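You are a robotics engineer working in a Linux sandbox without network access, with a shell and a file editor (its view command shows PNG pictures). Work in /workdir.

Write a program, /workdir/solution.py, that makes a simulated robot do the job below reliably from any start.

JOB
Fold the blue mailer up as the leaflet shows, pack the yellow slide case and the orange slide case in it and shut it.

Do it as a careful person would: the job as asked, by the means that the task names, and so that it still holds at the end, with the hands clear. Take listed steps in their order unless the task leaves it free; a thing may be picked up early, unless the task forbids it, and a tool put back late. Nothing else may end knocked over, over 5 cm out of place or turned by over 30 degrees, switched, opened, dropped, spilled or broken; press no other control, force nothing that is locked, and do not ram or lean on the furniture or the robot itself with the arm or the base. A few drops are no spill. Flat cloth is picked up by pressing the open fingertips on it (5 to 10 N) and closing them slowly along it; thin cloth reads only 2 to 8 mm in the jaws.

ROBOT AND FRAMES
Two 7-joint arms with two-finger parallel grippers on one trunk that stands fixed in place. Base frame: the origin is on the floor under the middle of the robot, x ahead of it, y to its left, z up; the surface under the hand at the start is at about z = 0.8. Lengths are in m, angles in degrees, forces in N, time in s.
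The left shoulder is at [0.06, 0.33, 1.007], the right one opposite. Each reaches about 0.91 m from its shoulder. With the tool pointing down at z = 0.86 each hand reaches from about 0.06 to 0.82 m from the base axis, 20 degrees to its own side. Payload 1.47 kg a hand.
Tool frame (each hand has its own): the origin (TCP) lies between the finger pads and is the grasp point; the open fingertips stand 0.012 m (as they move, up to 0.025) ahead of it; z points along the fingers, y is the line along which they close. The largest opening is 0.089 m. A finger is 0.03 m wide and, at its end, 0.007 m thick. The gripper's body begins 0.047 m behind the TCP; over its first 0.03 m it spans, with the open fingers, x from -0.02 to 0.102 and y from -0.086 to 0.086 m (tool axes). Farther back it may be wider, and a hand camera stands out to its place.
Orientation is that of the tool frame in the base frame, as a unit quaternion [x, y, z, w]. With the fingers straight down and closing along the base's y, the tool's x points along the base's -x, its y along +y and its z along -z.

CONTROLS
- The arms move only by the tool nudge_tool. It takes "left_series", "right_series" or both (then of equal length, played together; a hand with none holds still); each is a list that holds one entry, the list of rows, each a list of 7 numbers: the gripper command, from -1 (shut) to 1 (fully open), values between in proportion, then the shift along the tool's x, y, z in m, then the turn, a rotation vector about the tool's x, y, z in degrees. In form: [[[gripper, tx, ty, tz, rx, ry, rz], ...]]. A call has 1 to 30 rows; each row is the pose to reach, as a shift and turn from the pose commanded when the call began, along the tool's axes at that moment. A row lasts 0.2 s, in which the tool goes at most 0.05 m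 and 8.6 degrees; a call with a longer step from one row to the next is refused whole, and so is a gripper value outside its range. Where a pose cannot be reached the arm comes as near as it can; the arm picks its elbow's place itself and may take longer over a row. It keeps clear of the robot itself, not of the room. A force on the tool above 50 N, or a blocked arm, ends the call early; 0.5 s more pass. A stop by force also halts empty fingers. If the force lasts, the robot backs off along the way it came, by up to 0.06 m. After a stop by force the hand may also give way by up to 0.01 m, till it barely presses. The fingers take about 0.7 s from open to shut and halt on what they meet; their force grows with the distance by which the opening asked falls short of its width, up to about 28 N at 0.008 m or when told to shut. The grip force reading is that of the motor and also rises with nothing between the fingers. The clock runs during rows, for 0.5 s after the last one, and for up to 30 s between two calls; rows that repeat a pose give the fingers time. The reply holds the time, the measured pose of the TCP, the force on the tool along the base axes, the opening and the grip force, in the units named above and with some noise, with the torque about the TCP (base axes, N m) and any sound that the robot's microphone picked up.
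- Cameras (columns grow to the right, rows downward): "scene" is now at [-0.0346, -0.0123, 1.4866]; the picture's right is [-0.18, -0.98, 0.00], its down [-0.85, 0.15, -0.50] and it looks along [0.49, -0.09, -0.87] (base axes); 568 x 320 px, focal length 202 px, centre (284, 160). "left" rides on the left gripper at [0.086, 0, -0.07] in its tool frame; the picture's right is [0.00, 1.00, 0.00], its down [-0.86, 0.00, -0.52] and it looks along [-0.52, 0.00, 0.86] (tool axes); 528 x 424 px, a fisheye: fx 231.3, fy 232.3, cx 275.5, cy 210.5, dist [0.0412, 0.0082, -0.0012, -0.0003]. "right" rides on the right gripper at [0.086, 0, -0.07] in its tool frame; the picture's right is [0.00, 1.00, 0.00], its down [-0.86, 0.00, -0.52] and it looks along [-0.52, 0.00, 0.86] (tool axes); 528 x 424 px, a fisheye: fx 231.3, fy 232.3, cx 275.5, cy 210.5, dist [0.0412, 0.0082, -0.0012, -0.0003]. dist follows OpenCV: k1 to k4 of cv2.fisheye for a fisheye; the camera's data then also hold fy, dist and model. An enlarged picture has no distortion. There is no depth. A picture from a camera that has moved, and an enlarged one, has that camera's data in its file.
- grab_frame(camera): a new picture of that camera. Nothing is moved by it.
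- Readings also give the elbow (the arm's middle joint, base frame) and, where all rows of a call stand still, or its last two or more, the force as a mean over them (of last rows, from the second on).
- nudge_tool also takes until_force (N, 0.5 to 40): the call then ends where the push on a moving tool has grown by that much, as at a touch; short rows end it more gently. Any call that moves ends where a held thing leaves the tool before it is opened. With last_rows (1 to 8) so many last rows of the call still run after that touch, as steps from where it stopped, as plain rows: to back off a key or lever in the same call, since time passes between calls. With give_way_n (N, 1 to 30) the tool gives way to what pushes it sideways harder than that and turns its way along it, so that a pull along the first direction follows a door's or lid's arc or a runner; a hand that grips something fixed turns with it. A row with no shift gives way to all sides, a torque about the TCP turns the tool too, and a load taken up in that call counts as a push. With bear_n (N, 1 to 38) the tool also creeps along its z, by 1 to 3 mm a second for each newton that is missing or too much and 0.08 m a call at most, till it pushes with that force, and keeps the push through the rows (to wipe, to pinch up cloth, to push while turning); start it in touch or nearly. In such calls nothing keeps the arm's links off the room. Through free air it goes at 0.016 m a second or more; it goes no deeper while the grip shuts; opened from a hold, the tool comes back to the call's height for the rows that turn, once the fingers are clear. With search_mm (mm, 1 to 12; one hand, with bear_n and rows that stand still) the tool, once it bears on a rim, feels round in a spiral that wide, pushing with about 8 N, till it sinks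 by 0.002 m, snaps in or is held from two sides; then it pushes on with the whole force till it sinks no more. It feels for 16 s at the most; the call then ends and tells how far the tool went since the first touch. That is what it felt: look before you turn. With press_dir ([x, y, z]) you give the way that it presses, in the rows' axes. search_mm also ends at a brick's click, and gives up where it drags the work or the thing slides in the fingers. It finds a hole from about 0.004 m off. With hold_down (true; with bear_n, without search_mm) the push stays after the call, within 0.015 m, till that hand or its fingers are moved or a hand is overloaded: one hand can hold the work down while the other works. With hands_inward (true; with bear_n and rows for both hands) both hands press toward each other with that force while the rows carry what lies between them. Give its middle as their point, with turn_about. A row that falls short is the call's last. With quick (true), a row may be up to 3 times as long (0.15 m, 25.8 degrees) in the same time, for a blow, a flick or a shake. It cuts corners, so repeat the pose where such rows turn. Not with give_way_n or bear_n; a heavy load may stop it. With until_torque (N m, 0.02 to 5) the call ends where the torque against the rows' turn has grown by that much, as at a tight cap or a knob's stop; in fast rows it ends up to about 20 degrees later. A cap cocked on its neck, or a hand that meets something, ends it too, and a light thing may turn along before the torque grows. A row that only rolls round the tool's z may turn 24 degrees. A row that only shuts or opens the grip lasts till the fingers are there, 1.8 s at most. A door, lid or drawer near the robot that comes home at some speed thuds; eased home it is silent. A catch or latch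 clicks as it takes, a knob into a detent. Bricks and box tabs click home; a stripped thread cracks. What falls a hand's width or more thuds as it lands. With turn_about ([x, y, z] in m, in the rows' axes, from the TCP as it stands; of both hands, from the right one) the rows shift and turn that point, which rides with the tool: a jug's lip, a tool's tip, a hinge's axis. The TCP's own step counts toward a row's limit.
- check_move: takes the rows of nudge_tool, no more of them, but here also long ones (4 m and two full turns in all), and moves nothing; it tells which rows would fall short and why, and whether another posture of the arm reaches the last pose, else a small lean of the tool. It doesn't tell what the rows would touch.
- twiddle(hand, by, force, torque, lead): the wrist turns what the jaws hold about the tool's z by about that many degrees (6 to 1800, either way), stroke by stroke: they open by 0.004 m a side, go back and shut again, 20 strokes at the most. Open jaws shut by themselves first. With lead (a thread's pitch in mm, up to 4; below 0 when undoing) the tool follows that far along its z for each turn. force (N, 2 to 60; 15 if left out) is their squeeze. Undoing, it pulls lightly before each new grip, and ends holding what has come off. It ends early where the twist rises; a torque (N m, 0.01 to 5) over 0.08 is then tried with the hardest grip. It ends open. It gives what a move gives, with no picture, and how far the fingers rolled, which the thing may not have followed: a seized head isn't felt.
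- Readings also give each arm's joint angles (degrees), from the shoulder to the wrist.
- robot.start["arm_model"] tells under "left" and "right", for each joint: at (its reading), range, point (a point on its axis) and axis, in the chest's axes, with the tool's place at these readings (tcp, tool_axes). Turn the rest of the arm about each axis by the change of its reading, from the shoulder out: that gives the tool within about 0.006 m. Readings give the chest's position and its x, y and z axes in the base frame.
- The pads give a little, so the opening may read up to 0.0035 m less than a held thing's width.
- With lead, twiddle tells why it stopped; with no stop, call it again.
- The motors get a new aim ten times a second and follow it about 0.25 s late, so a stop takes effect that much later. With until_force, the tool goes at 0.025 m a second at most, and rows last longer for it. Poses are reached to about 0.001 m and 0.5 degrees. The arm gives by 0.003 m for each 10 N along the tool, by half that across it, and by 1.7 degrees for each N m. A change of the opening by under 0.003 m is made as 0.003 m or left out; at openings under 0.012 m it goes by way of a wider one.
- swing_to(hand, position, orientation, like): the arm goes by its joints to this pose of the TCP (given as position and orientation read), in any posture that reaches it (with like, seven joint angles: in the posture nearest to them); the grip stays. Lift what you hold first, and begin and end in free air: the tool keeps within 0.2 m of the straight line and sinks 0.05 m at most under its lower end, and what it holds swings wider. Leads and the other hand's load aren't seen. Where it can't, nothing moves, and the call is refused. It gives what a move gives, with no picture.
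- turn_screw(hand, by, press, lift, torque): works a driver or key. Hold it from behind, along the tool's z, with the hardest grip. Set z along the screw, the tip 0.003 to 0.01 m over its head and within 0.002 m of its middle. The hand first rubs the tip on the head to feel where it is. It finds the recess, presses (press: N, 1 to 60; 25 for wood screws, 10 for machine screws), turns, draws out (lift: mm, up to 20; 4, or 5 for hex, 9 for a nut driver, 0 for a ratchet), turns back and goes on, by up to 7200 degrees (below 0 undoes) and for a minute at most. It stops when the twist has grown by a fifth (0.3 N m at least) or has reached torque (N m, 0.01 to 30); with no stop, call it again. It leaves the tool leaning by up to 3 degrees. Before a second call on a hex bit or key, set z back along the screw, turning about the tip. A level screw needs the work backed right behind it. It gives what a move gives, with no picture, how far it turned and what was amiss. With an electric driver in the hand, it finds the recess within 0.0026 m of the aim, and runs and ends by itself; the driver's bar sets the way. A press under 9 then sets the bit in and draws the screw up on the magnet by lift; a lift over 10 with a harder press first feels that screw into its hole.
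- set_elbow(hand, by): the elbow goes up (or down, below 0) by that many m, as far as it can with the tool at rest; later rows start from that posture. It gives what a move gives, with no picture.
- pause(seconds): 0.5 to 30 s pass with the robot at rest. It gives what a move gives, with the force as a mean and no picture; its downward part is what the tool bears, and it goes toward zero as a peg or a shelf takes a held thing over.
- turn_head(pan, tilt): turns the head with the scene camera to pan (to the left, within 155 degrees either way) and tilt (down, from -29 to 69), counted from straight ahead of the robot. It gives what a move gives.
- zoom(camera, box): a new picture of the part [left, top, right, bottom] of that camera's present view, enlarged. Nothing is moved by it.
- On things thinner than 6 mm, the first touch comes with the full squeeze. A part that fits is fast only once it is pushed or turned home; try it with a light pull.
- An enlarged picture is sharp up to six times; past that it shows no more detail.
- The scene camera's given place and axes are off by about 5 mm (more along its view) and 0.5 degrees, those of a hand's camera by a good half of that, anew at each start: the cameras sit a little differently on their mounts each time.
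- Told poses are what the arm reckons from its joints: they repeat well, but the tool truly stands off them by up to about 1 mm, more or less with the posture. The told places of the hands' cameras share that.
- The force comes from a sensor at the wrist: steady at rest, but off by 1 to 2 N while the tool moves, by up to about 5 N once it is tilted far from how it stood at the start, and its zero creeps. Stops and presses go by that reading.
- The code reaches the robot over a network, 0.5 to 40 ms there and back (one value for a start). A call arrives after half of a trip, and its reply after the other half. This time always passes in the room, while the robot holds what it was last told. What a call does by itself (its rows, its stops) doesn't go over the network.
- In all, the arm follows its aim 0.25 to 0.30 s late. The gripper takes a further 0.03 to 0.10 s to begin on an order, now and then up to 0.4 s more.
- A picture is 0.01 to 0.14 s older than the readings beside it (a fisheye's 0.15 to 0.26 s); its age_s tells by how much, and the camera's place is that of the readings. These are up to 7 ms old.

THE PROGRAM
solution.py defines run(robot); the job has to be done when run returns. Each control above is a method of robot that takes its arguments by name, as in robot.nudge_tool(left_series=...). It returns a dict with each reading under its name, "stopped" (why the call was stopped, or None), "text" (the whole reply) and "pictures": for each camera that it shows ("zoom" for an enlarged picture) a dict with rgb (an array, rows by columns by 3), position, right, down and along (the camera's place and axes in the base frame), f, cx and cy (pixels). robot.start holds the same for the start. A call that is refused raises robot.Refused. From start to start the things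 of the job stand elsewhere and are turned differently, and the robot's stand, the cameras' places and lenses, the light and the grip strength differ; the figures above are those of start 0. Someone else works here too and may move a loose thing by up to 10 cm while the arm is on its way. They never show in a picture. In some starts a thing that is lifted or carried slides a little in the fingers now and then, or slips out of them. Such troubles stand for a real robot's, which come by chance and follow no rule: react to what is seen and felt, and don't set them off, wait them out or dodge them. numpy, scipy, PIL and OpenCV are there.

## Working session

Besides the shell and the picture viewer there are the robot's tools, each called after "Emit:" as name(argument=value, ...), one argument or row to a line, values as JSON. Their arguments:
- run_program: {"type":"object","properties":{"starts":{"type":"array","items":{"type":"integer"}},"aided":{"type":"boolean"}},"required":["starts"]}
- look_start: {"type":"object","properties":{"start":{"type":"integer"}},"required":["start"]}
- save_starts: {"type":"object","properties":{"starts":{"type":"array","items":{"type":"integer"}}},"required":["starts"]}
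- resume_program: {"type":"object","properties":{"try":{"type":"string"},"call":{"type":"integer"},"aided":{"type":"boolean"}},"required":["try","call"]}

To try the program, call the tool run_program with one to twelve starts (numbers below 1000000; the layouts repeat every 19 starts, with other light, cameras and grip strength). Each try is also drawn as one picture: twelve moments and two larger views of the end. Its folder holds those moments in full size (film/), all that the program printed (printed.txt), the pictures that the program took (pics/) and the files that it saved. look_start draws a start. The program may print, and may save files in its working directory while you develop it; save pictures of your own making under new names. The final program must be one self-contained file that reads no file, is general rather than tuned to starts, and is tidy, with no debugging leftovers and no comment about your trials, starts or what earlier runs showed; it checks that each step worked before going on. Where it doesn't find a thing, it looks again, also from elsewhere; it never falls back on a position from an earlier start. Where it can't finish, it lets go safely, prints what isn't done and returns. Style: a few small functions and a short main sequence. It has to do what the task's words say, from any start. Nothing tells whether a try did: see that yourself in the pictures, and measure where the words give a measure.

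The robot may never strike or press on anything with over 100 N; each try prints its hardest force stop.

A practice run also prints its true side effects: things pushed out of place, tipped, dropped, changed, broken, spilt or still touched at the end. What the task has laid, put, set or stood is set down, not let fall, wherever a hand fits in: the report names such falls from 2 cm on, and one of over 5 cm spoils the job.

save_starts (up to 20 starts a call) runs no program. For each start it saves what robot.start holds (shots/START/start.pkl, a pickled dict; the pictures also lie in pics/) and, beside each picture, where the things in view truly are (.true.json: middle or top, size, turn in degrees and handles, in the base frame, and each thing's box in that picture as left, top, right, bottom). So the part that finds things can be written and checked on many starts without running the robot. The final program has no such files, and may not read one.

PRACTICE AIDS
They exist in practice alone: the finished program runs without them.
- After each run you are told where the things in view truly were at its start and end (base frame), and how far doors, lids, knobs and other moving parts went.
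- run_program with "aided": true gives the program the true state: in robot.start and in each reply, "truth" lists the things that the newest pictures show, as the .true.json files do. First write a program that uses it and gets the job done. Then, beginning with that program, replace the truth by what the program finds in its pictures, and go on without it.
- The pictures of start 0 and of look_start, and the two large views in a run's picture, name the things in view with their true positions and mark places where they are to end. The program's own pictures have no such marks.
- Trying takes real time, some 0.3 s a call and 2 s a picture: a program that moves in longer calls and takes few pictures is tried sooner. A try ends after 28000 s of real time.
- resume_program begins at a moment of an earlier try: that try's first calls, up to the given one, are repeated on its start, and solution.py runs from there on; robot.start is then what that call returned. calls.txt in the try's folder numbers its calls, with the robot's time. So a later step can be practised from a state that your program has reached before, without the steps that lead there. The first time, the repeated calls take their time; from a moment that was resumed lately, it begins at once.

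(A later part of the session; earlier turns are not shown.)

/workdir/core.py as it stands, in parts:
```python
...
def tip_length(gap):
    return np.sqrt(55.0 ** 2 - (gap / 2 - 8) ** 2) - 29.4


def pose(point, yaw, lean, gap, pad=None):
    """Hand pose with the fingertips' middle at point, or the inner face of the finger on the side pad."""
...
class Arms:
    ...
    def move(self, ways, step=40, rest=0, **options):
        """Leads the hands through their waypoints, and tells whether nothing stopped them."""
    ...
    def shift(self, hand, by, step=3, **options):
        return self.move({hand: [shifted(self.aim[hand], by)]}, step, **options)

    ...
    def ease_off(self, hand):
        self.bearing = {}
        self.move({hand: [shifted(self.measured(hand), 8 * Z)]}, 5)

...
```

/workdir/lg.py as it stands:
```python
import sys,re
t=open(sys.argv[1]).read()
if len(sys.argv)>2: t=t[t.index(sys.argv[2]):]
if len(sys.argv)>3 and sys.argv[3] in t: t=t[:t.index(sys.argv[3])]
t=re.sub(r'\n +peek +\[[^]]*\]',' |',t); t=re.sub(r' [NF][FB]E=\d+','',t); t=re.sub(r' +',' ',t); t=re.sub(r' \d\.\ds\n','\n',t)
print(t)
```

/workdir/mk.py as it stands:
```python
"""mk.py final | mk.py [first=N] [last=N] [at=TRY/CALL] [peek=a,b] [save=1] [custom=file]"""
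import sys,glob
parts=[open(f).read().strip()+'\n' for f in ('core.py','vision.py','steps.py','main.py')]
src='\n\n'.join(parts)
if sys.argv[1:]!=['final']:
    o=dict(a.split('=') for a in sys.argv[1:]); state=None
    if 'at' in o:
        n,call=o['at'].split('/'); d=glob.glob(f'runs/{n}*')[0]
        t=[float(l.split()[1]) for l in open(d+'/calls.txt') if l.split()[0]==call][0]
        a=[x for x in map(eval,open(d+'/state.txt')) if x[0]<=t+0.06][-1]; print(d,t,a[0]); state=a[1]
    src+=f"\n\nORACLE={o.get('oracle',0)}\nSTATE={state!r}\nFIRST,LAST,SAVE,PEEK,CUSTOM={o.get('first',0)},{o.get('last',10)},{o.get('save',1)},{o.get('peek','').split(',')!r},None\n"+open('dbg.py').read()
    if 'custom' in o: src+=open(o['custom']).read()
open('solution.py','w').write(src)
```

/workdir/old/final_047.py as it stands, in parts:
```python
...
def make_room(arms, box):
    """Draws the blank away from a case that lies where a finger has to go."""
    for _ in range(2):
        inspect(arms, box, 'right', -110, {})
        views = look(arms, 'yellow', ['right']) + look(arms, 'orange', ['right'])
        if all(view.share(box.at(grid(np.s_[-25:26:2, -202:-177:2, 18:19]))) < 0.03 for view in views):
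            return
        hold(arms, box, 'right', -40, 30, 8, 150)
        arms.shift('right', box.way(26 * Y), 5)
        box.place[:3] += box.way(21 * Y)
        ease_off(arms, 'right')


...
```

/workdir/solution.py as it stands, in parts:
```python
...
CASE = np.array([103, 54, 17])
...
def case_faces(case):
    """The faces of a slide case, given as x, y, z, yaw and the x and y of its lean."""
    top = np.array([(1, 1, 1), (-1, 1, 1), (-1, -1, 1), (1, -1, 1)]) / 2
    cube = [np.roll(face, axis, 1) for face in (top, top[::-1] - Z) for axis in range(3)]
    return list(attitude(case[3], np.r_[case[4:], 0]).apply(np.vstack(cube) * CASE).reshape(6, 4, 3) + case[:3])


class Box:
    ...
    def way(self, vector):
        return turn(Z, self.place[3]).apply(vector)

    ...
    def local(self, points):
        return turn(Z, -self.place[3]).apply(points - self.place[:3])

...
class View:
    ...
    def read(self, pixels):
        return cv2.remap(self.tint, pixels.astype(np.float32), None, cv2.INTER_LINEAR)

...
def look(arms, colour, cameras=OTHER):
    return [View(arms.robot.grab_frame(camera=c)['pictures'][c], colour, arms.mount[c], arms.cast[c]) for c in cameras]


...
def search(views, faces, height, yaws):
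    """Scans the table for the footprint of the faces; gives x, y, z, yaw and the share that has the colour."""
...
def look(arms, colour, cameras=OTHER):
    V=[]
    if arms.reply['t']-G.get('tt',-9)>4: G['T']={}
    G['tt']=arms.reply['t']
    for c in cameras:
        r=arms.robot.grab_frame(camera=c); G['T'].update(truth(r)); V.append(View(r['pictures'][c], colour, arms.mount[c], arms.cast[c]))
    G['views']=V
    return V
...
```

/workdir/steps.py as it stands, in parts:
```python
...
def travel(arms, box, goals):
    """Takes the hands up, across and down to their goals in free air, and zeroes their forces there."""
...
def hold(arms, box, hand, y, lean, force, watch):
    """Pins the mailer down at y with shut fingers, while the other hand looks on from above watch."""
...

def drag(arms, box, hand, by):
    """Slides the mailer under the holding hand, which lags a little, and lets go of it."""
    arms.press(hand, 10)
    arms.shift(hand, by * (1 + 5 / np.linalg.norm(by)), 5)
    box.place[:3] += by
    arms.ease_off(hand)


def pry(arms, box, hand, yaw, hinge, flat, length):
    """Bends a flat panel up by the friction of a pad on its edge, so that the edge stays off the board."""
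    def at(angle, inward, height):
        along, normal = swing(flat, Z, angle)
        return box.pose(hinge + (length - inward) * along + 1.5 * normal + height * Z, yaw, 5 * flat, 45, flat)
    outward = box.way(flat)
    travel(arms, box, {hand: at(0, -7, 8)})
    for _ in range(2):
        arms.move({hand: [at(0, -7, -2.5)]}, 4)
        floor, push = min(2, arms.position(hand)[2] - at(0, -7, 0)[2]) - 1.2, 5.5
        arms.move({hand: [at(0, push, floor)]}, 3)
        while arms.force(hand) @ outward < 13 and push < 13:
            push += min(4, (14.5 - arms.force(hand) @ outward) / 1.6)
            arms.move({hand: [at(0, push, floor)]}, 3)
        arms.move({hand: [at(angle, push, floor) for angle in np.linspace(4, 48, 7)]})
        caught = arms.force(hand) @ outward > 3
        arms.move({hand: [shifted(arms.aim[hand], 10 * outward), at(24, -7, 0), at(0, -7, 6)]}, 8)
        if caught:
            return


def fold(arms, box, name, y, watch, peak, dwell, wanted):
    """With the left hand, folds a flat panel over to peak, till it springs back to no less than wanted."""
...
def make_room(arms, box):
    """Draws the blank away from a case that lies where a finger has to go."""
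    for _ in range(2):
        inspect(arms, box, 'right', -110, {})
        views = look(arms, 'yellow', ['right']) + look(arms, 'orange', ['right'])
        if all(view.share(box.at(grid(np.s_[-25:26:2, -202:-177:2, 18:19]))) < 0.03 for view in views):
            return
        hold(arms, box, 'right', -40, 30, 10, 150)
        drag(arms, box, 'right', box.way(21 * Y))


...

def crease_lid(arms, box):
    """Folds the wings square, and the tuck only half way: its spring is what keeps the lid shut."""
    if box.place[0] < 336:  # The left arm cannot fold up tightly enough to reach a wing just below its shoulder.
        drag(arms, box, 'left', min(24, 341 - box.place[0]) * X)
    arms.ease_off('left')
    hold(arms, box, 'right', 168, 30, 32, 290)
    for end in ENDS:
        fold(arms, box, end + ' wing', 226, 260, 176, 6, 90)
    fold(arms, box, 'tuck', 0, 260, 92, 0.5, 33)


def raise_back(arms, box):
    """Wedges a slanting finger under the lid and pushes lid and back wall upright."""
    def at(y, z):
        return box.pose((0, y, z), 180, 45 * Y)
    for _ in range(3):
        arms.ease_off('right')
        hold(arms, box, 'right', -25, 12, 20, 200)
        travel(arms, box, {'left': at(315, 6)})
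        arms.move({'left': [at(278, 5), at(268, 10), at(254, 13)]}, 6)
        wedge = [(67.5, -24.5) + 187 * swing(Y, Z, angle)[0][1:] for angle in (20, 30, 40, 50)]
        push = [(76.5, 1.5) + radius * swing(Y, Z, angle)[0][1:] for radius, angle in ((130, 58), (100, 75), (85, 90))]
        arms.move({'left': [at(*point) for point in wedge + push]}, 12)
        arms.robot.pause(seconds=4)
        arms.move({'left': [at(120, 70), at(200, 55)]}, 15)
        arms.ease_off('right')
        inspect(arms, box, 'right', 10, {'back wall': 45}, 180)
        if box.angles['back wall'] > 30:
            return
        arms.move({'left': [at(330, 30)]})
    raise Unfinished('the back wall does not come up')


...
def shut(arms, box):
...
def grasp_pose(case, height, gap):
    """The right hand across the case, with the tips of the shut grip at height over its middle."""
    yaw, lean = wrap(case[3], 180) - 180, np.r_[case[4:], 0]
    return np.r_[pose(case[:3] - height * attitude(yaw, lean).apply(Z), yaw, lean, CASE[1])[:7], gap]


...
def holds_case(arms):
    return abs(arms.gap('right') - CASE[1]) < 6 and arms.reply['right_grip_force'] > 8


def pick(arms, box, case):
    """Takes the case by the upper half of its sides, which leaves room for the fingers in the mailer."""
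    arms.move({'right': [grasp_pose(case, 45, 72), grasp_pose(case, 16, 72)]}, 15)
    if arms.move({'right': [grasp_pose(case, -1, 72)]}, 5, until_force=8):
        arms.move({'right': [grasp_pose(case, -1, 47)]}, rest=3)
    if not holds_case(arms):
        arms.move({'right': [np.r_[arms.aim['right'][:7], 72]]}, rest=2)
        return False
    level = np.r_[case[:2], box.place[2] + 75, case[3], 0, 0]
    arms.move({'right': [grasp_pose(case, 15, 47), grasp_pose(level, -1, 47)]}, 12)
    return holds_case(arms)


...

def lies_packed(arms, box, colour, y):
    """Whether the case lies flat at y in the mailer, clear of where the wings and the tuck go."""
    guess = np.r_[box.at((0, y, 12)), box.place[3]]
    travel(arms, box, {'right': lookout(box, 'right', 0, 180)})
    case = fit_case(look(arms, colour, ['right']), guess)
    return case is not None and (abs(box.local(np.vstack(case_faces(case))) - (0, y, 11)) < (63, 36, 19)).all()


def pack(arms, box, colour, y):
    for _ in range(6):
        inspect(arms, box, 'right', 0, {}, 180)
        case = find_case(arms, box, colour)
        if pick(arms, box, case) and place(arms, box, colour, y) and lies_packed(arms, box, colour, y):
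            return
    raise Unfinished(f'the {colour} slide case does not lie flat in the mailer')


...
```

```bash
cd /workdir && python - <<'E'
s=open('steps.py').read()
a=s.index('def drag('); b=s.index('def pry(')
s=s[:a]+s[b:]
s=s.replace("""        drag(arms, box, 'right', box.way(21 * Y))
""","""        arms.shift('right', box.way(26 * Y), 5)
        box.place[:3] += box.way(21 * Y)
        arms.ease_off('right')
""")
a=s.index('def crease_lid('); b=s.index('def raise_back(')
s=s[:a]+'''def push_away(arms, box, distance):
    """Slides the mailer away from the robot, with two fingers on its near side."""
    arms.ease_off('right')
    travel(arms, box, {'right': box.pose((-101, 45, 25), -180, gap=45)})
    arms.shift('right', box.way((8 + distance) * X), 6)
    arms.shift('right', box.way(-8 * X), 6)
    box.place[:3] += box.way(distance * X)


def crease_lid(arms, box):
    """Folds the wings square, and the tuck only half way: its spring is what keeps the lid shut."""
    arms.ease_off('left')
    hold(arms, box, 'right', 168, 30, 32, 290)
    fold(arms, box, 'far wing', 226, 260, 176, 6, 90)
    if box.place[0] < 355:  # The left arm cannot fold up tightly enough to reach a wing just below its shoulder.
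        push_away(arms, box, 362 - box.place[0])
        hold(arms, box, 'right', 168, 30, 32, 290)
    fold(arms, box, 'near wing', 226, 260, 176, 6, 90)
    fold(arms, box, 'tuck', 0, 260, 92, 0.5, 33)


'''+s[b:]
a=s.index('def pick('); b=s.index('def lies_packed(')
s=s[:a]+'''def held_at(arms, colour):
    """The middle of the case that is held level; the hand's own place if the case is hard to make out."""
    hand = arms.aim['right']
    spot, share = search(look(arms, colour, ['right']), case_faces(np.zeros(6)), hand[2] - 15, hand[3:4])
    return spot[:3] if share > 0.45 else hand[:3]


def open_grip(arms, gap):
    arms.move({'right': [np.r_[arms.aim['right'][:7], gap]]}, rest=3)


def pick(arms, box, colour, case):
    """Lifts the case by the upper half of its sides, and puts it back if it is not held near its middle."""
    arms.move({'right': [grasp_pose(case, 45, 72), grasp_pose(case, 16, 72)]}, 15)
    if arms.move({'right': [grasp_pose(case, -1, 72)]}, 5, until_force=8):
        arms.move({'right': [grasp_pose(case, -1, 47)]}, rest=3)
    if holds_case(arms):
        level = np.r_[case[:2], box.place[2] + 75, case[3], 0, 0]
        arms.move({'right': [grasp_pose(case, 15, 47), grasp_pose(level, -1, 47)]}, 12)
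    if holds_case(arms):
        if np.linalg.norm(held_at(arms, colour)[:2] - case[:2]) < 25:
            return True
        arms.move({'right': [grasp_pose(case, 15, 47)]}, 12)
        arms.move({'right': [grasp_pose(case, -1, 47)]}, 5, until_force=8)
    open_grip(arms, 72)
    return False


def place(arms, box, colour, y):
    """Carries the case just over the front wall and sets it down at y; tells whether it came all the way."""
    def at(y, z):
        return np.r_[box.pose((x, y, z), -180, gap=CASE[1])[:7], 47]
    x = 0
    arms.move({'right': [at(-125, 74)]}, 25)
    if not holds_case(arms):
        return False
    off_centre = box.local(held_at(arms, colour))[0]
    if abs(off_centre) > 6:
        x = -np.clip(off_centre, -55, 55)
    arms.move({'right': [at(-125, 74), at(-24, 74)]}, 25)
    if y > 0:
        arms.move({'right': [at(-20, 35), at(y, 25)]}, 12)
    if holds_case(arms):
        arms.move({'right': [at(y, 9.5)]}, 5, until_force=8)
    arrived = holds_case(arms)
    open_grip(arms, 60)
    arms.shift('right', 25 * Z, 10)
    return arrived


'''+s[b:]
s=s.replace("if pick(arms, box, case) and","if pick(arms, box, colour, case) and")
open('steps.py','w').write(s)
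E
python -c "
exec(open('core.py').read()); print(tip_length(54))"; python mk.py final; awk 'length>120' solution.py; grep -n "drag" solution.py; python mk.py save=0 peek=push_away
```

```text
22.21395160225576
```

Emit:
run_program(
  starts=[171,166,172,176,163,179],
  aided=true,
)

```text
start 171: the program ran to its end; ended at 703 s after 398 calls; force stops 0; side effects: none; picture: runs/057_start171/film.png
truly, at the start (base frame, m): blue mailer middle [0.33, 0.018, 0.816], turned 0.0 degrees; yellow slide case middle [0.262, -0.24, 0.824], turned 0.0 degrees; blue mailer inside top [0.33, 0.02, 0.818], turned 0.0 degrees; orange slide case middle [0.395, -0.299, 0.823], turned 24.0 degrees; mailer leaflet middle [0.58, 0.045, 0.933], turned -90.0 degrees; booklet middle [0.55, -0.41, 0.803], turned -97.0 degrees; booklet middle [0.55, -0.41, 0.801], turned -86.0 degrees; blue mailer right side middle [0.429, 0.018, 0.816], turned to -0.0 degrees (shut 90.0, open 0.0); blue mailer right back ear middle [0.429, 0.117, 0.816], turned to 0.0 degrees (shut 90.0, open 0.0); blue mailer right front ear middle [0.429, -0.083, 0.816], turned to -0.0 degrees (shut 90.0, open 0.0); packing board middle [0.33, 0.045, 0.807], turned -90.0 degrees; box tag middle [0.55, -0.56, 0.8], turned -86.0 degrees; blue mailer back wall middle [0.33, 0.118, 0.816], turned to -0.0 degrees (shut 90.0, open 0.0); blue mailer front wall middle [0.33, -0.081, 0.816], turned to -0.0 degrees (shut 90.0, open 0.0); blue mailer inner wall middle [0.33, -0.132, 0.816], turned to 0.0 degrees (shut 90.0, open 0.0); blue mailer wall top middle [0.33, -0.107, 0.816], turned to 0.0 degrees (shut 90.0, open 0.0)
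truly, at the end (base frame, m): blue mailer middle [0.36, 0.013, 0.816], turned -2.0 degrees; blue mailer inside top [0.361, 0.015, 0.818], turned -2.0 degrees; blue mailer wall top middle [0.358, -0.06, 0.862], turned to 83.0 degrees (shut 90.0, open 0.0); blue mailer front wall middle [0.358, -0.064, 0.839], turned to 89.4 degrees (shut 90.0, open 0.0); blue mailer inner wall middle [0.358, -0.056, 0.84], turned to 96.0 degrees (shut 90.0, open 0.0); blue mailer lid flap middle [0.359, -0.052, 0.841], turned to 85.8 degrees (shut 90.0, open 0.0); blue mailer lid middle [0.361, 0.02, 0.86], turned to 93.8 degrees (shut 90.0, open 0.0); blue mailer back wall middle [0.363, 0.091, 0.839], turned to 87.3 degrees (shut 90.0, open 0.0); blue mailer left back ear middle [0.311, 0.088, 0.839], turned to 89.4 degrees (shut 90.0, open 0.0); blue mailer right back ear middle [0.414, 0.085, 0.839], turned to 89.4 degrees (shut 90.0, open 0.0); blue mailer left lid wing middle [0.292, 0.02, 0.843], turned to 101.6 degrees (shut 90.0, open 0.0); blue mailer right lid wing middle [0.429, 0.016, 0.843], turned to 101.5 degrees (shut 90.0, open 0.0); blue mailer left side middle [0.284, 0.016, 0.839], turned to 89.5 degrees (shut 90.0, open 0.0); blue mailer right side middle [0.437, 0.011, 0.839], turned to 89.4 degrees (shut 90.0, open 0.0); packing board middle [0.33, 0.045, 0.807], turned -90.0 degrees; mailer leaflet middle [0.58, 0.045, 0.933], turned -90.0 degrees
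truly, parts that move: blue mailer right side turns from 90 (shut) to 0 (open) degrees: -0 at the start, -0 to 143.8 on the way, 89.4 at the end; blue mailer right back ear turns from 90 (shut) to 0 (open) degrees: 0 at the start, -21.8 to 148.3 on the way, 89.4 at the end; blue mailer right front ear turns from 90 (shut) to 0 (open) degrees: -0 at the start, -21.8 to 148 on the way, 89.6 at the end; blue mailer back wall turns from 90 (shut) to 0 (open) degrees: -0 at the start, -0.1 to 90.6 on the way, 87.3 at the end; blue mailer front wall turns from 90 (shut) to 0 (open) degrees: -0 at the start, -0 to 90.7 on the way, 89.4 at the end; blue mailer inner wall turns from 90 (shut) to 0 (open) degrees: 0 at the start, 0 to 110.5 on the way, 96 at the end; blue mailer wall top turns from 90 (shut) to 0 (open) degrees: 0 at the start, 0 to 98.5 on the way, 83 at the end; blue mailer right lid wing turns from 90 (shut) to 0 (open) degrees: 0 at the start, 0 to 172 on the way, 101.5 at the end
all done 696.1

start 166: the program ran to its end; ended at 667 s after 365 calls; force stops 0; side effects: none; picture: runs/057_start166/film.png
truly, at the start (base frame, m): blue mailer middle [0.32, 0.041, 0.816], turned 1.0 degrees; yellow slide case middle [0.251, -0.237, 0.824], turned 68.0 degrees; blue mailer inside top [0.32, 0.043, 0.818], turned 1.0 degrees; orange slide case middle [0.391, -0.217, 0.824], turned 1.0 degrees; mailer leaflet middle [0.58, 0.095, 0.933], turned -90.0 degrees; blue mailer right side middle [0.419, 0.042, 0.816], turned to 0.0 degrees (shut 90.0, open 0.0); blue mailer right back ear middle [0.418, 0.141, 0.816], turned to 0.0 degrees (shut 90.0, open 0.0); blue mailer back wall middle [0.319, 0.14, 0.816], turned to -0.0 degrees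 (shut 90.0, open 0.0); packing board middle [0.32, 0.068, 0.807], turned -89.0 degrees; blue mailer inner wall middle [0.322, -0.11, 0.816], turned to 0.0 degrees (shut 90.0, open 0.0); blue mailer wall top middle [0.322, -0.084, 0.816], turned to 0.0 degrees (shut 90.0, open 0.0); blue mailer right front ear middle [0.42, -0.06, 0.816], turned to -0.0 degrees (shut 90.0, open 0.0); blue mailer right lid wing middle [0.407, 0.238, 0.816], turned to 0.0 degrees (shut 90.0, open 0.0); blue mailer front wall middle [0.321, -0.058, 0.816], turned to -0.0 degrees (shut 90.0, open 0.0); booklet middle [0.55, -0.36, 0.803], turned -97.0 degrees; blue mailer lid middle [0.318, 0.234, 0.816], turned to 0.0 degrees (shut 90.0, open 0.0)
truly, at the end (base frame, m): blue mailer middle [0.361, 0.038, 0.816], turned -1.0 degrees; blue mailer inside top [0.361, 0.04, 0.818], turned -1.0 degrees; blue mailer wall top middle [0.36, -0.035, 0.862], turned to 82.8 degrees (shut 90.0, open 0.0); blue mailer front wall middle [0.359, -0.038, 0.839], turned to 89.4 degrees (shut 90.0, open 0.0); blue mailer lid flap middle [0.36, -0.028, 0.841], turned to 88.8 degrees (shut 90.0, open 0.0); blue mailer inner wall middle [0.36, -0.031, 0.84], turned to 96.3 degrees (shut 90.0, open 0.0); blue mailer lid middle [0.361, 0.044, 0.86], turned to 91.3 degrees (shut 90.0, open 0.0); blue mailer back wall middle [0.363, 0.115, 0.839], turned to 89.5 degrees (shut 90.0, open 0.0); blue mailer left back ear middle [0.311, 0.113, 0.839], turned to 89.5 degrees (shut 90.0, open 0.0); blue mailer right back ear middle [0.414, 0.111, 0.839], turned to 89.5 degrees (shut 90.0, open 0.0); blue mailer right lid wing middle [0.43, 0.04, 0.844], turned to 101.8 degrees (shut 90.0, open 0.0); blue mailer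 left lid wing middle [0.292, 0.043, 0.844], turned to 101.2 degrees (shut 90.0, open 0.0); blue mailer right side middle [0.438, 0.037, 0.839], turned to 89.1 degrees (shut 90.0, open 0.0); blue mailer left side middle [0.284, 0.04, 0.839], turned to 89.1 degrees (shut 90.0, open 0.0); packing board middle [0.32, 0.068, 0.807], turned -89.0 degrees; mailer leaflet middle [0.58, 0.095, 0.933], turned -90.0 degrees
truly, parts that move: blue mailer right side turns from 90 (shut) to 0 (open) degrees: 0 at the start, 0 to 144.1 on the way, 89.1 at the end; blue mailer right back ear turns from 90 (shut) to 0 (open) degrees: 0 at the start, -22.5 to 148.2 on the way, 89.5 at the end; blue mailer back wall turns from 90 (shut) to 0 (open) degrees: -0 at the start, -0.1 to 90.6 on the way, 89.5 at the end; blue mailer inner wall turns from 90 (shut) to 0 (open) degrees: 0 at the start, 0 to 110.8 on the way, 96.3 at the end; blue mailer wall top turns from 90 (shut) to 0 (open) degrees: 0 at the start, 0 to 98.2 on the way, 82.8 at the end; blue mailer right front ear turns from 90 (shut) to 0 (open) degrees: -0 at the start, -22.6 to 147.7 on the way, 89.6 at the end; blue mailer right lid wing turns from 90 (shut) to 0 (open) degrees: 0 at the start, 0 to 172 on the way, 101.8 at the end; blue mailer front wall turns from 90 (shut) to 0 (open) degrees: -0 at the start, -0 to 90.6 on the way, 89.4 at the end
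all done 660.0

start 172: the program ran to its end; ended at 695 s after 375 calls; force stops 0; side effects: none; picture: runs/057_start172/film.png
truly, at the start (base frame, m): blue mailer middle [0.317, 0.115, 0.816], turned 0.0 degrees; yellow slide case middle [0.235, -0.147, 0.824], turned -84.0 degrees; blue mailer inside top [0.317, 0.117, 0.818], turned 0.0 degrees; orange slide case middle [0.384, -0.133, 0.824], turned -15.0 degrees; blue mailer back wall middle [0.316, 0.214, 0.816], turned to -0.0 degrees (shut 90.0, open 0.0); blue mailer right back ear middle [0.415, 0.214, 0.816], turned to 0.0 degrees (shut 90.0, open 0.0); packing board middle [0.317, 0.142, 0.807], turned -90.0 degrees; blue mailer right side middle [0.416, 0.115, 0.816], turned to 0.0 degrees (shut 90.0, open 0.0); blue mailer lid middle [0.316, 0.308, 0.816], turned to 0.0 degrees (shut 90.0, open 0.0); blue mailer left back ear middle [0.217, 0.213, 0.816], turned to 0.0 degrees (shut 90.0, open 0.0); blue mailer right lid wing middle [0.405, 0.312, 0.816], turned to 0.0 degrees (shut 90.0, open 0.0); mailer leaflet middle [0.58, 0.145, 0.933], turned -90.0 degrees; blue mailer inner wall middle [0.317, -0.036, 0.816], turned to 0.0 degrees (shut 90.0, open 0.0); blue mailer left side middle [0.218, 0.115, 0.816], turned to 0.0 degrees (shut 90.0, open 0.0); blue mailer wall top middle [0.317, -0.01, 0.816], turned to 0.0 degrees (shut 90.0, open 0.0); blue mailer left lid wing middle [0.227, 0.311, 0.816], turned to 0.0 degrees (shut 90.0, open 0.0)
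truly, at the end (base frame, m): blue mailer middle [0.362, 0.109, 0.816], turned -1.0 degrees; blue mailer inside top [0.362, 0.111, 0.818], turned -1.0 degrees; blue mailer wall top middle [0.361, 0.036, 0.862], turned to 81.2 degrees (shut 90.0, open 0.0); blue mailer lid flap middle [0.361, 0.044, 0.843], turned to 87.8 degrees (shut 90.0, open 0.0); blue mailer front wall middle [0.361, 0.033, 0.839], turned to 89.4 degrees (shut 90.0, open 0.0); blue mailer inner wall middle [0.361, 0.04, 0.84], turned to 97.8 degrees (shut 90.0, open 0.0); blue mailer lid middle [0.362, 0.116, 0.861], turned to 91.9 degrees (shut 90.0, open 0.0); blue mailer back wall middle [0.364, 0.187, 0.839], turned to 88.1 degrees (shut 90.0, open 0.0); blue mailer left back ear middle [0.312, 0.184, 0.839], turned to 89.4 degrees (shut 90.0, open 0.0); blue mailer right back ear middle [0.415, 0.182, 0.839], turned to 89.4 degrees (shut 90.0, open 0.0); blue mailer right lid wing middle [0.431, 0.112, 0.845], turned to 101.8 degrees (shut 90.0, open 0.0); blue mailer left lid wing middle [0.294, 0.115, 0.845], turned to 101.9 degrees (shut 90.0, open 0.0); blue mailer right side middle [0.439, 0.108, 0.839], turned to 89.1 degrees (shut 90.0, open 0.0); blue mailer left side middle [0.285, 0.111, 0.839], turned to 89.1 degrees (shut 90.0, open 0.0); packing board middle [0.317, 0.142, 0.807], turned -90.0 degrees; mailer leaflet middle [0.58, 0.145, 0.933], turned -90.0 degrees
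truly, parts that move: blue mailer back wall turns from 90 (shut) to 0 (open) degrees: -0 at the start, -0.1 to 90.6 on the way, 88.1 at the end; blue mailer right back ear turns from 90 (shut) to 0 (open) degrees: 0 at the start, -21 to 148.4 on the way, 89.4 at the end; blue mailer right side turns from 90 (shut) to 0 (open) degrees: 0 at the start, 0 to 143.5 on the way, 89.1 at the end; blue mailer lid turns from 90 (shut) to 0 (open) degrees: 0 at the start, 0 to 91.9 on the way, 91.9 at the end; blue mailer left back ear turns from 90 (shut) to 0 (open) degrees: 0 at the start, -17.5 to 147.6 on the way, 89.4 at the end; blue mailer right lid wing turns from 90 (shut) to 0 (open) degrees: 0 at the start, 0 to 172 on the way, 101.8 at the end; blue mailer inner wall turns from 90 (shut) to 0 (open) degrees: 0 at the start, 0 to 110.7 on the way, 97.8 at the end; blue mailer left side turns from 90 (shut) to 0 (open) degrees: 0 at the start, 0 to 142.2 on the way, 89.1 at the end
all done 687.5

start 176: the program ran to its end; ended at 660 s after 367 calls; force stops 0; side effects: none; picture: runs/057_start176/film.png
truly, at the start (base frame, m): blue mailer middle [0.32, 0.051, 0.816], turned 0.0 degrees; yellow slide case middle [0.25, -0.207, 0.824], turned 0.0 degrees; blue mailer inside top [0.32, 0.053, 0.818], turned 0.0 degrees; orange slide case middle [0.377, -0.212, 0.824], turned -22.0 degrees; mailer leaflet middle [0.58, 0.095, 0.933], turned -90.0 degrees; blue mailer right back ear middle [0.419, 0.149, 0.816], turned to 0.0 degrees (shut 90.0, open 0.0); blue mailer back wall middle [0.32, 0.15, 0.816], turned to -0.0 degrees (shut 90.0, open 0.0); blue mailer right side middle [0.419, 0.05, 0.816], turned to 0.0 degrees (shut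 90.0, open 0.0); packing board middle [0.32, 0.078, 0.807], turned -90.0 degrees; blue mailer right lid wing middle [0.41, 0.247, 0.816], turned to 0.0 degrees (shut 90.0, open 0.0); blue mailer inner wall middle [0.319, -0.1, 0.816], turned to 0.0 degrees (shut 90.0, open 0.0); blue mailer lid middle [0.321, 0.244, 0.816], turned to 0.0 degrees (shut 90.0, open 0.0); blue mailer wall top middle [0.319, -0.074, 0.816], turned to 0.0 degrees (shut 90.0, open 0.0); blue mailer left back ear middle [0.221, 0.15, 0.816], turned to 0.0 degrees (shut 90.0, open 0.0); blue mailer left side middle [0.221, 0.051, 0.816], turned to 0.0 degrees (shut 90.0, open 0.0); blue mailer front wall middle [0.319, -0.048, 0.816], turned to -0.0 degrees (shut 90.0, open 0.0)
truly, at the end (base frame, m): blue mailer middle [0.363, 0.047, 0.816], turned -2.0 degrees; blue mailer inside top [0.363, 0.049, 0.818], turned -2.0 degrees; blue mailer wall top middle [0.361, -0.026, 0.862], turned to 80.5 degrees (shut 90.0, open 0.0); blue mailer front wall middle [0.361, -0.029, 0.839], turned to 89.4 degrees (shut 90.0, open 0.0); blue mailer lid flap middle [0.361, -0.018, 0.842], turned to 87.0 degrees (shut 90.0, open 0.0); blue mailer inner wall middle [0.361, -0.022, 0.84], turned to 98.5 degrees (shut 90.0, open 0.0); blue mailer lid middle [0.363, 0.054, 0.861], turned to 92.7 degrees (shut 90.0, open 0.0); blue mailer back wall middle [0.365, 0.125, 0.839], turned to 88.0 degrees (shut 90.0, open 0.0); blue mailer left back ear middle [0.314, 0.122, 0.839], turned to 89.4 degrees (shut 90.0, open 0.0); blue mailer right back ear middle [0.417, 0.119, 0.839], turned to 89.4 degrees (shut 90.0, open 0.0); blue mailer right lid wing middle [0.432, 0.049, 0.844], turned to 101.7 degrees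 (shut 90.0, open 0.0); blue mailer left lid wing middle [0.295, 0.053, 0.844], turned to 102.0 degrees (shut 90.0, open 0.0); blue mailer right side middle [0.44, 0.045, 0.839], turned to 89.2 degrees (shut 90.0, open 0.0); blue mailer left side middle [0.286, 0.05, 0.839], turned to 89.2 degrees (shut 90.0, open 0.0); packing board middle [0.32, 0.078, 0.807], turned -90.0 degrees; mailer leaflet middle [0.58, 0.095, 0.933], turned -90.0 degrees
truly, parts that move: blue mailer right back ear turns from 90 (shut) to 0 (open) degrees: 0 at the start, -20.8 to 148.6 on the way, 89.4 at the end; blue mailer back wall turns from 90 (shut) to 0 (open) degrees: -0 at the start, -0.1 to 90.6 on the way, 88 at the end; blue mailer right side turns from 90 (shut) to 0 (open) degrees: 0 at the start, 0 to 143.4 on the way, 89.2 at the end; blue mailer right lid wing turns from 90 (shut) to 0 (open) degrees: 0 at the start, 0 to 172 on the way, 101.7 at the end; blue mailer inner wall turns from 90 (shut) to 0 (open) degrees: 0 at the start, 0 to 111 on the way, 98.5 at the end; blue mailer lid turns from 90 (shut) to 0 (open) degrees: 0 at the start, 0 to 92.7 on the way, 92.7 at the end; blue mailer wall top turns from 90 (shut) to 0 (open) degrees: 0 at the start, 0 to 98.5 on the way, 80.5 at the end; blue mailer left back ear turns from 90 (shut) to 0 (open) degrees: 0 at the start, -24.5 to 149.3 on the way, 89.4 at the end
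all done 652.0

start 163: the program ran to its end; ended at 668 s after 368 calls; force stops 0; side effects: none; picture: runs/057_start163/film.png
truly, at the start (base frame, m): blue mailer middle [0.326, 0.126, 0.816], turned 0.0 degrees; yellow slide case middle [0.258, -0.133, 0.824], turned 0.0 degrees; blue mailer inside top [0.326, 0.127, 0.818], turned 0.0 degrees; orange slide case middle [0.387, -0.173, 0.824], turned -47.0 degrees; blue mailer right side middle [0.425, 0.126, 0.816], turned to 0.0 degrees (shut 90.0, open 0.0); mailer leaflet middle [0.58, 0.145, 0.933], turned -90.0 degrees; blue mailer back wall middle [0.326, 0.225, 0.816], turned to -0.0 degrees (shut 90.0, open 0.0); packing board middle [0.326, 0.152, 0.807], turned -90.0 degrees; blue mailer right back ear middle [0.425, 0.224, 0.816], turned to 0.0 degrees (shut 90.0, open 0.0); blue mailer front wall middle [0.326, 0.026, 0.816], turned to -0.0 degrees (shut 90.0, open 0.0); blue mailer inner wall middle [0.326, -0.025, 0.816], turned to 0.0 degrees (shut 90.0, open 0.0); blue mailer left side middle [0.227, 0.126, 0.816], turned to 0.0 degrees (shut 90.0, open 0.0); blue mailer right front ear middle [0.425, 0.024, 0.816], turned to -0.0 degrees (shut 90.0, open 0.0); blue mailer wall top middle [0.326, 0.001, 0.816], turned to 0.0 degrees (shut 90.0, open 0.0); blue mailer left back ear middle [0.227, 0.224, 0.816], turned to 0.0 degrees (shut 90.0, open 0.0); blue mailer lid middle [0.326, 0.319, 0.816], turned to 0.0 degrees (shut 90.0, open 0.0)
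truly, at the end (base frame, m): blue mailer middle [0.363, 0.122, 0.816], turned -2.0 degrees; blue mailer inside top [0.363, 0.123, 0.818], turned -2.0 degrees; blue mailer wall top middle [0.361, 0.048, 0.862], turned to 83.6 degrees (shut 90.0, open 0.0); blue mailer front wall middle [0.361, 0.045, 0.839], turned to 89.4 degrees (shut 90.0, open 0.0); blue mailer lid flap middle [0.361, 0.056, 0.841], turned to 87.0 degrees (shut 90.0, open 0.0); blue mailer inner wall middle [0.361, 0.052, 0.84], turned to 95.5 degrees (shut 90.0, open 0.0); blue mailer lid middle [0.363, 0.128, 0.86], turned to 92.7 degrees (shut 90.0, open 0.0); blue mailer back wall middle [0.366, 0.199, 0.839], turned to 88.1 degrees (shut 90.0, open 0.0); blue mailer left back ear middle [0.314, 0.197, 0.839], turned to 89.4 degrees (shut 90.0, open 0.0); blue mailer right back ear middle [0.417, 0.193, 0.839], turned to 89.4 degrees (shut 90.0, open 0.0); blue mailer right lid wing middle [0.432, 0.123, 0.844], turned to 101.8 degrees (shut 90.0, open 0.0); blue mailer left lid wing middle [0.295, 0.128, 0.844], turned to 102.0 degrees (shut 90.0, open 0.0); blue mailer right side middle [0.44, 0.119, 0.839], turned to 89.2 degrees (shut 90.0, open 0.0); blue mailer left side middle [0.286, 0.124, 0.839], turned to 89.2 degrees (shut 90.0, open 0.0); packing board middle [0.326, 0.153, 0.807], turned -90.0 degrees; mailer leaflet middle [0.58, 0.145, 0.933], turned -90.0 degrees
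truly, parts that move: blue mailer right side turns from 90 (shut) to 0 (open) degrees: 0 at the start, 0 to 142.9 on the way, 89.2 at the end; blue mailer back wall turns from 90 (shut) to 0 (open) degrees: -0 at the start, -0.1 to 90.5 on the way, 88.1 at the end; blue mailer right back ear turns from 90 (shut) to 0 (open) degrees: 0 at the start, -19.4 to 147.3 on the way, 89.4 at the end; blue mailer front wall turns from 90 (shut) to 0 (open) degrees: -0 at the start, -0 to 90.6 on the way, 89.4 at the end; blue mailer inner wall turns from 90 (shut) to 0 (open) degrees: 0 at the start, 0 to 111.1 on the way, 95.5 at the end; blue mailer left side turns from 90 (shut) to 0 (open) degrees: 0 at the start, 0 to 145.5 on the way, 89.2 at the end; blue mailer right front ear turns from 90 (shut) to 0 (open) degrees: -0 at the start, -19.5 to 148.3 on the way, 89.6 at the end; blue mailer wall top turns from 90 (shut) to 0 (open) degrees: 0 at the start, 0 to 98.1 on the way, 83.6 at the end
all done 660.9

start 179: the program ran to its end; ended at 696 s after 382 calls; force stops 0; side effects: none; picture: runs/057_start179/film.png
truly, at the start (base frame, m): blue mailer middle [0.38, 0.118, 0.816], turned 0.0 degrees; yellow slide case middle [0.333, -0.092, 0.824], turned -1.0 degrees; blue mailer inside top [0.38, 0.12, 0.818], turned 0.0 degrees; orange slide case middle [0.446, -0.172, 0.824], turned -172.0 degrees; blue mailer back wall middle [0.38, 0.218, 0.816], turned to -0.0 degrees (shut 90.0, open 0.0); blue mailer right back ear middle [0.479, 0.217, 0.816], turned to 0.0 degrees (shut 90.0, open 0.0); blue mailer right side middle [0.479, 0.118, 0.816], turned to 0.0 degrees (shut 90.0, open 0.0); packing board middle [0.38, 0.145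, 0.807], turned -90.0 degrees; mailer leaflet middle [0.63, 0.145, 0.933], turned -90.0 degrees; blue mailer lid middle [0.38, 0.312, 0.816], turned to 0.0 degrees (shut 90.0, open 0.0); blue mailer right lid wing middle [0.469, 0.314, 0.816], turned to 0.0 degrees (shut 90.0, open 0.0); blue mailer left back ear middle [0.281, 0.217, 0.816], turned to 0.0 degrees (shut 90.0, open 0.0); blue mailer left side middle [0.281, 0.118, 0.816], turned to 0.0 degrees (shut 90.0, open 0.0); blue mailer front wall middle [0.38, 0.019, 0.816], turned to -0.0 degrees (shut 90.0, open 0.0); blue mailer right front ear middle [0.479, 0.017, 0.816], turned to -0.0 degrees (shut 90.0, open 0.0); blue mailer wall top middle [0.38, -0.007, 0.816], turned to 0.0 degrees (shut 90.0, open 0.0)
truly, at the end (base frame, m): blue mailer middle [0.384, 0.136, 0.816], turned -1.0 degrees; blue mailer inside top [0.385, 0.138, 0.818], turned -1.0 degrees; blue mailer wall top middle [0.383, 0.063, 0.862], turned to 80.9 degrees (shut 90.0, open 0.0); blue mailer front wall middle [0.383, 0.059, 0.839], turned to 89.4 degrees (shut 90.0, open 0.0); blue mailer inner wall middle [0.383, 0.067, 0.84], turned to 98.1 degrees (shut 90.0, open 0.0); blue mailer lid flap middle [0.383, 0.07, 0.839], turned to 88.4 degrees (shut 90.0, open 0.0); blue mailer lid middle [0.385, 0.141, 0.859], turned to 91.8 degrees (shut 90.0, open 0.0); blue mailer back wall middle [0.386, 0.213, 0.839], turned to 90.0 degrees (shut 90.0, open 0.0); blue mailer left back ear middle [0.335, 0.211, 0.839], turned to 89.6 degrees (shut 90.0, open 0.0); blue mailer right back ear middle [0.438, 0.208, 0.839], turned to 89.6 degrees (shut 90.0, open 0.0); blue mailer left lid wing middle [0.316, 0.141, 0.842], turned to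 102.3 degrees (shut 90.0, open 0.0); blue mailer right lid wing middle [0.453, 0.137, 0.843], turned to 102.7 degrees (shut 90.0, open 0.0); blue mailer left side middle [0.308, 0.138, 0.839], turned to 89.3 degrees (shut 90.0, open 0.0); blue mailer right side middle [0.461, 0.134, 0.839], turned to 89.3 degrees (shut 90.0, open 0.0); packing board middle [0.38, 0.145, 0.807], turned -90.0 degrees; mailer leaflet middle [0.63, 0.145, 0.933], turned -90.0 degrees
truly, parts that move: blue mailer back wall turns from 90 (shut) to 0 (open) degrees: -0 at the start, -0.1 to 90.5 on the way, 90 at the end; blue mailer right back ear turns from 90 (shut) to 0 (open) degrees: 0 at the start, -22.8 to 144.3 on the way, 89.6 at the end; blue mailer right side turns from 90 (shut) to 0 (open) degrees: 0 at the start, 0 to 144.1 on the way, 89.3 at the end; blue mailer lid turns from 90 (shut) to 0 (open) degrees: 0 at the start, -0.1 to 91.8 on the way, 91.8 at the end; blue mailer right lid wing turns from 90 (shut) to 0 (open) degrees: 0 at the start, 0 to 172 on the way, 102.7 at the end; blue mailer left back ear turns from 90 (shut) to 0 (open) degrees: 0 at the start, -13.9 to 148.3 on the way, 89.6 at the end; blue mailer left side turns from 90 (shut) to 0 (open) degrees: 0 at the start, 0 to 141.1 on the way, 89.3 at the end; blue mailer front wall turns from 90 (shut) to 0 (open) degrees: -0 at the start, -0 to 90.7 on the way, 89.4 at the end
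all done 688.5
```

```bash
cd /workdir; for d in runs/057*; do echo "== $d"; grep -E "BAD|MOVED|NOT SEEN|TEXT|None" $d/log.txt | cut -c1-190 | sort | uniq -c | sort -rn | head -12; awk '/ press /{split($5,f,","); z=f[3]+0; if(z>m)m=z; n++} END{print "press max",m,"calls",n}' $d/log.txt; done; python lg.py runs/057_start172/log.txt "fold the wings" "raise the back" | sed -n 14,52p | cut -c1-150
```

```text
== runs/057_start163
      1     TEXT nudge_tool heard: click, click
press max 33.6 calls 37
== runs/057_start166
      1     TEXT nudge_tool heard: click, click
press max 31.3 calls 35
== runs/057_start171
      1     TEXT nudge_tool heard: click, click
press max 31.9 calls 36
== runs/057_start172
      1     TEXT nudge_tool heard: click, click
press max 32.2 calls 40
== runs/057_start176
      1     TEXT nudge_tool heard: click, click
press max 34.6 calls 38
== runs/057_start179
      1     TEXT nudge_tool heard: click, click
press max 31.7 calls 37
 371.1 pry l e=1.4,0.9,2.1 F=0.6,0.8,5.2 g=45.5/1 
 372.7 pry l e=3.8,1.1,1.9 F=6.9,-0.1,1.9 g=46.5/4 
 373.7 pry l e=6.7,1.1,2.7 F=12.6,0.1,-0.1 g=47.5/7 
 374.5 pry l e=7.7,1.1,3.4 F=13.3,0.5,-0.4 g=47.5/6 
 376.5 pry l e=6.5,1.3,4.0 F=11.7,0.4,2.6 g=47.3/6 
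 378.3 pry l e=0.2,0.9,-1.0 F=0.1,0.0,0.0 g=45.2/0 
 382.7 fold l e=1.5,0.2,2.1 F=1.3,-1.1,4.3 g=45.5/1 
 383.5 settle l e=1.7,0.7,2.3 F=1.5,-1.0,5.0 g=45.5/1 
 391.9 fold l e=0.5,0.6,-0.6 F=0.0,0.0,0.0 g=45.2/0 
 sv14 t=399 [76, 80] [ 0.3 -0.7 0.2] FW=102/102
 405.2 ease_off r e=0.2,-0.2,0.2 F=0.0,-0.1,-0.3 g=0.0/21 
 411.4 push_away r e=0.4,0.1,-0.2 F=-0.4,-0.1,0.3 g=44.7/0 | 
 412.5 push_away r e=-0.2,0.2,-0.1 F=-0.2,-0.2,0.2 g=44.7/0 | 
 sv15 t=416 [65] [0.4 0.2 0.2]
 423.6 press r e=0.2,-0.0,4.3 F=-0.6,-2.0,5.4 g=0.0/22 
 424.8 press r e=0.6,1.0,10.7 F=-2.4,-5.3,13.0 g=0.0/23 
 425.8 press r e=1.2,2.3,15.4 F=-1.9,-3.9,18.4 g=0.0/23 
 426.8 press r e=1.7,3.4,19.0 F=-3.0,-4.2,21.6 g=0.0/23 
 427.8 press r e=2.6,4.8,21.7 F=-2.3,-3.6,24.6 g=0.0/23 
 428.6 press r e=3.2,5.7,23.6 F=-1.5,-2.2,26.2 g=0.0/22 
 429.4 press r e=3.7,6.3,25.1 F=-1.7,-3.2,27.6 g=0.0/23 [47.7, 34.4, 15.9, 104.1, 23.3, 15.5, 38.2]
 430.2 press r e=4.1,7.0,26.2 F=-0.8,-1.6,29.2 g=0.0/22 [47.5, 34.4, 16.2, 104.3, 23.5, 15.1, 37.9]
 431.0 press r e=4.3,7.5,27.0 F=-0.9,-1.8,29.0 g=0.0/22 [47.5, 34.4, 16.2, 104.3, 23.5, 15.0, 37.8]
 sv16 t=431 [67] [-0. -0.5 0.2]
 439.6 pry l e=1.0,0.2,2.8 F=-2.4,1.3,8.7 g=45.5/3 
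 441.2 pry l e=-3.9,0.6,0.7 F=-12.7,4.3,11.0 g=47.5/7 
 442.6 pry l e=-4.4,0.5,0.4 F=-14.9,4.5,10.6 g=48.5/9 
 444.6 pry l e=-5.9,0.7,-3.6 F=-13.4,2.4,2.2 g=47.5/7 
 446.4 pry l e=0.1,0.2,-0.9 F=0.3,0.1,-0.2 g=45.2/0 
 450.8 fold l e=1.7,0.1,2.0 F=-0.8,-0.4,4.6 g=45.5/0 
 451.6 settle l e=1.6,0.5,1.5 F=-0.9,1.5,4.3 g=45.5/1 
 460.0 fold l e=0.5,-0.2,-0.2 F=0.1,0.2,-0.1 g=45.2/0 
 sv17 t=466 [64, 70] [ 0.7 -0.1 0.3] NW=103/102
 477.1 pry l e=-0.1,1.3,2.5 F=-2.4,1.0,7.0 g=45.2/1 
 478.7 pry l e=0.2,4.6,1.3 F=-0.8,11.9,3.2 g=46.7/6 
 479.5 pry l e=0.2,5.7,1.2 F=-1.3,14.9,3.2 g=47.5/8 
 481.5 pry l e=0.3,5.1,2.5 F=-3.1,13.1,6.4 g=47.3/7 
 483.4 pry l e=-0.8,0.0,-0.5 F=0.1,-0.3,0.1 g=44.7/0 
 485.8 fold l e=-0.6,0.7,-1.2 F=-0.4,2.8,-2.0 g=45.2/1 
```

View /workdir/runs/057_start172/film.png

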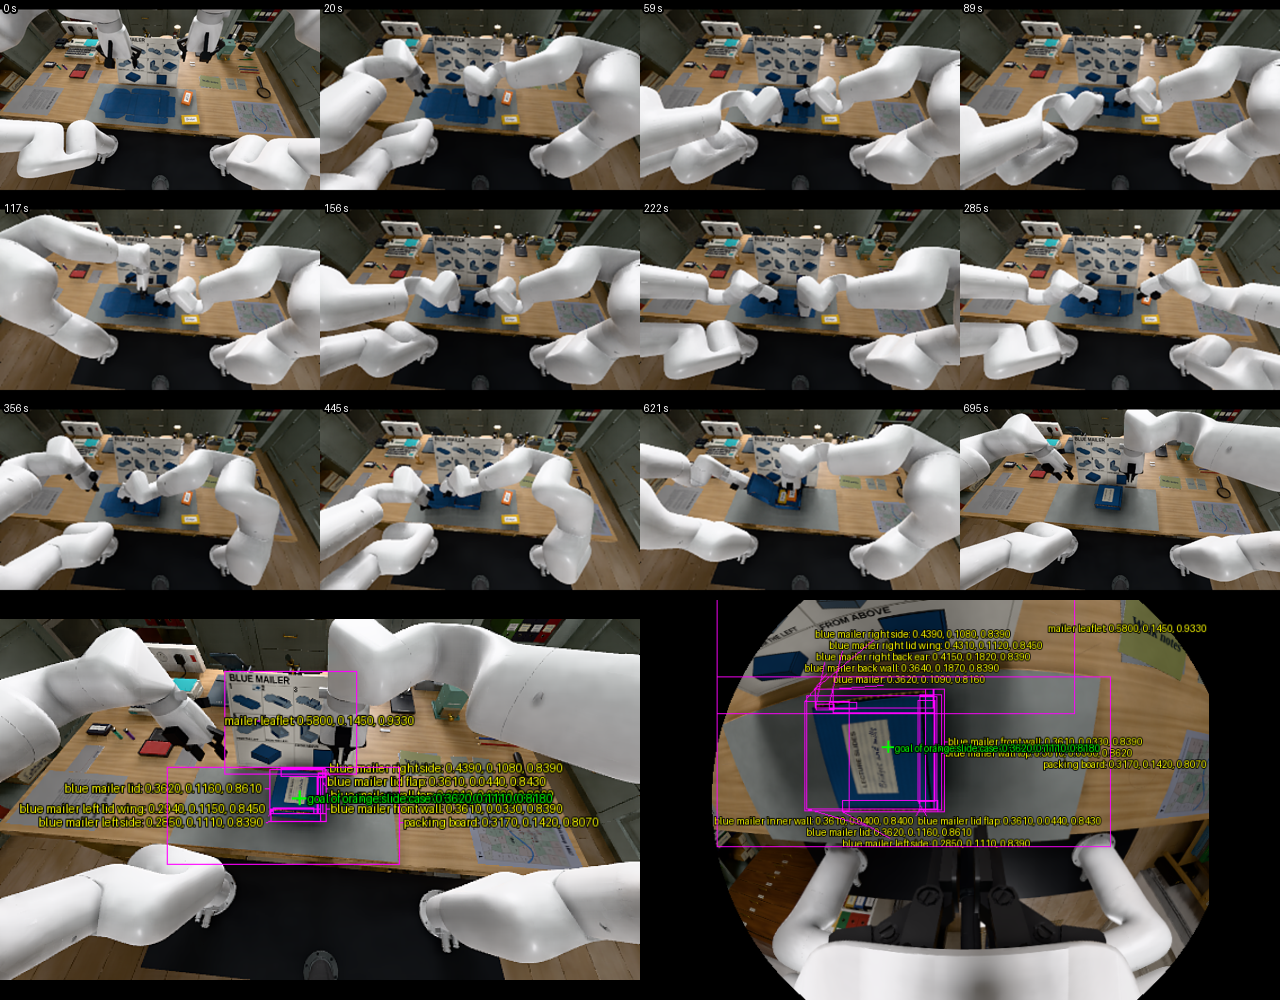

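```bash
cd /workdir && python mk.py final && cp solution.py old/final_058.py && grep -n -i -E "truth|open\(|pickle|start [0-9]|debug" solution.py; wc -l solution.py
```

```text
939 solution.py
```

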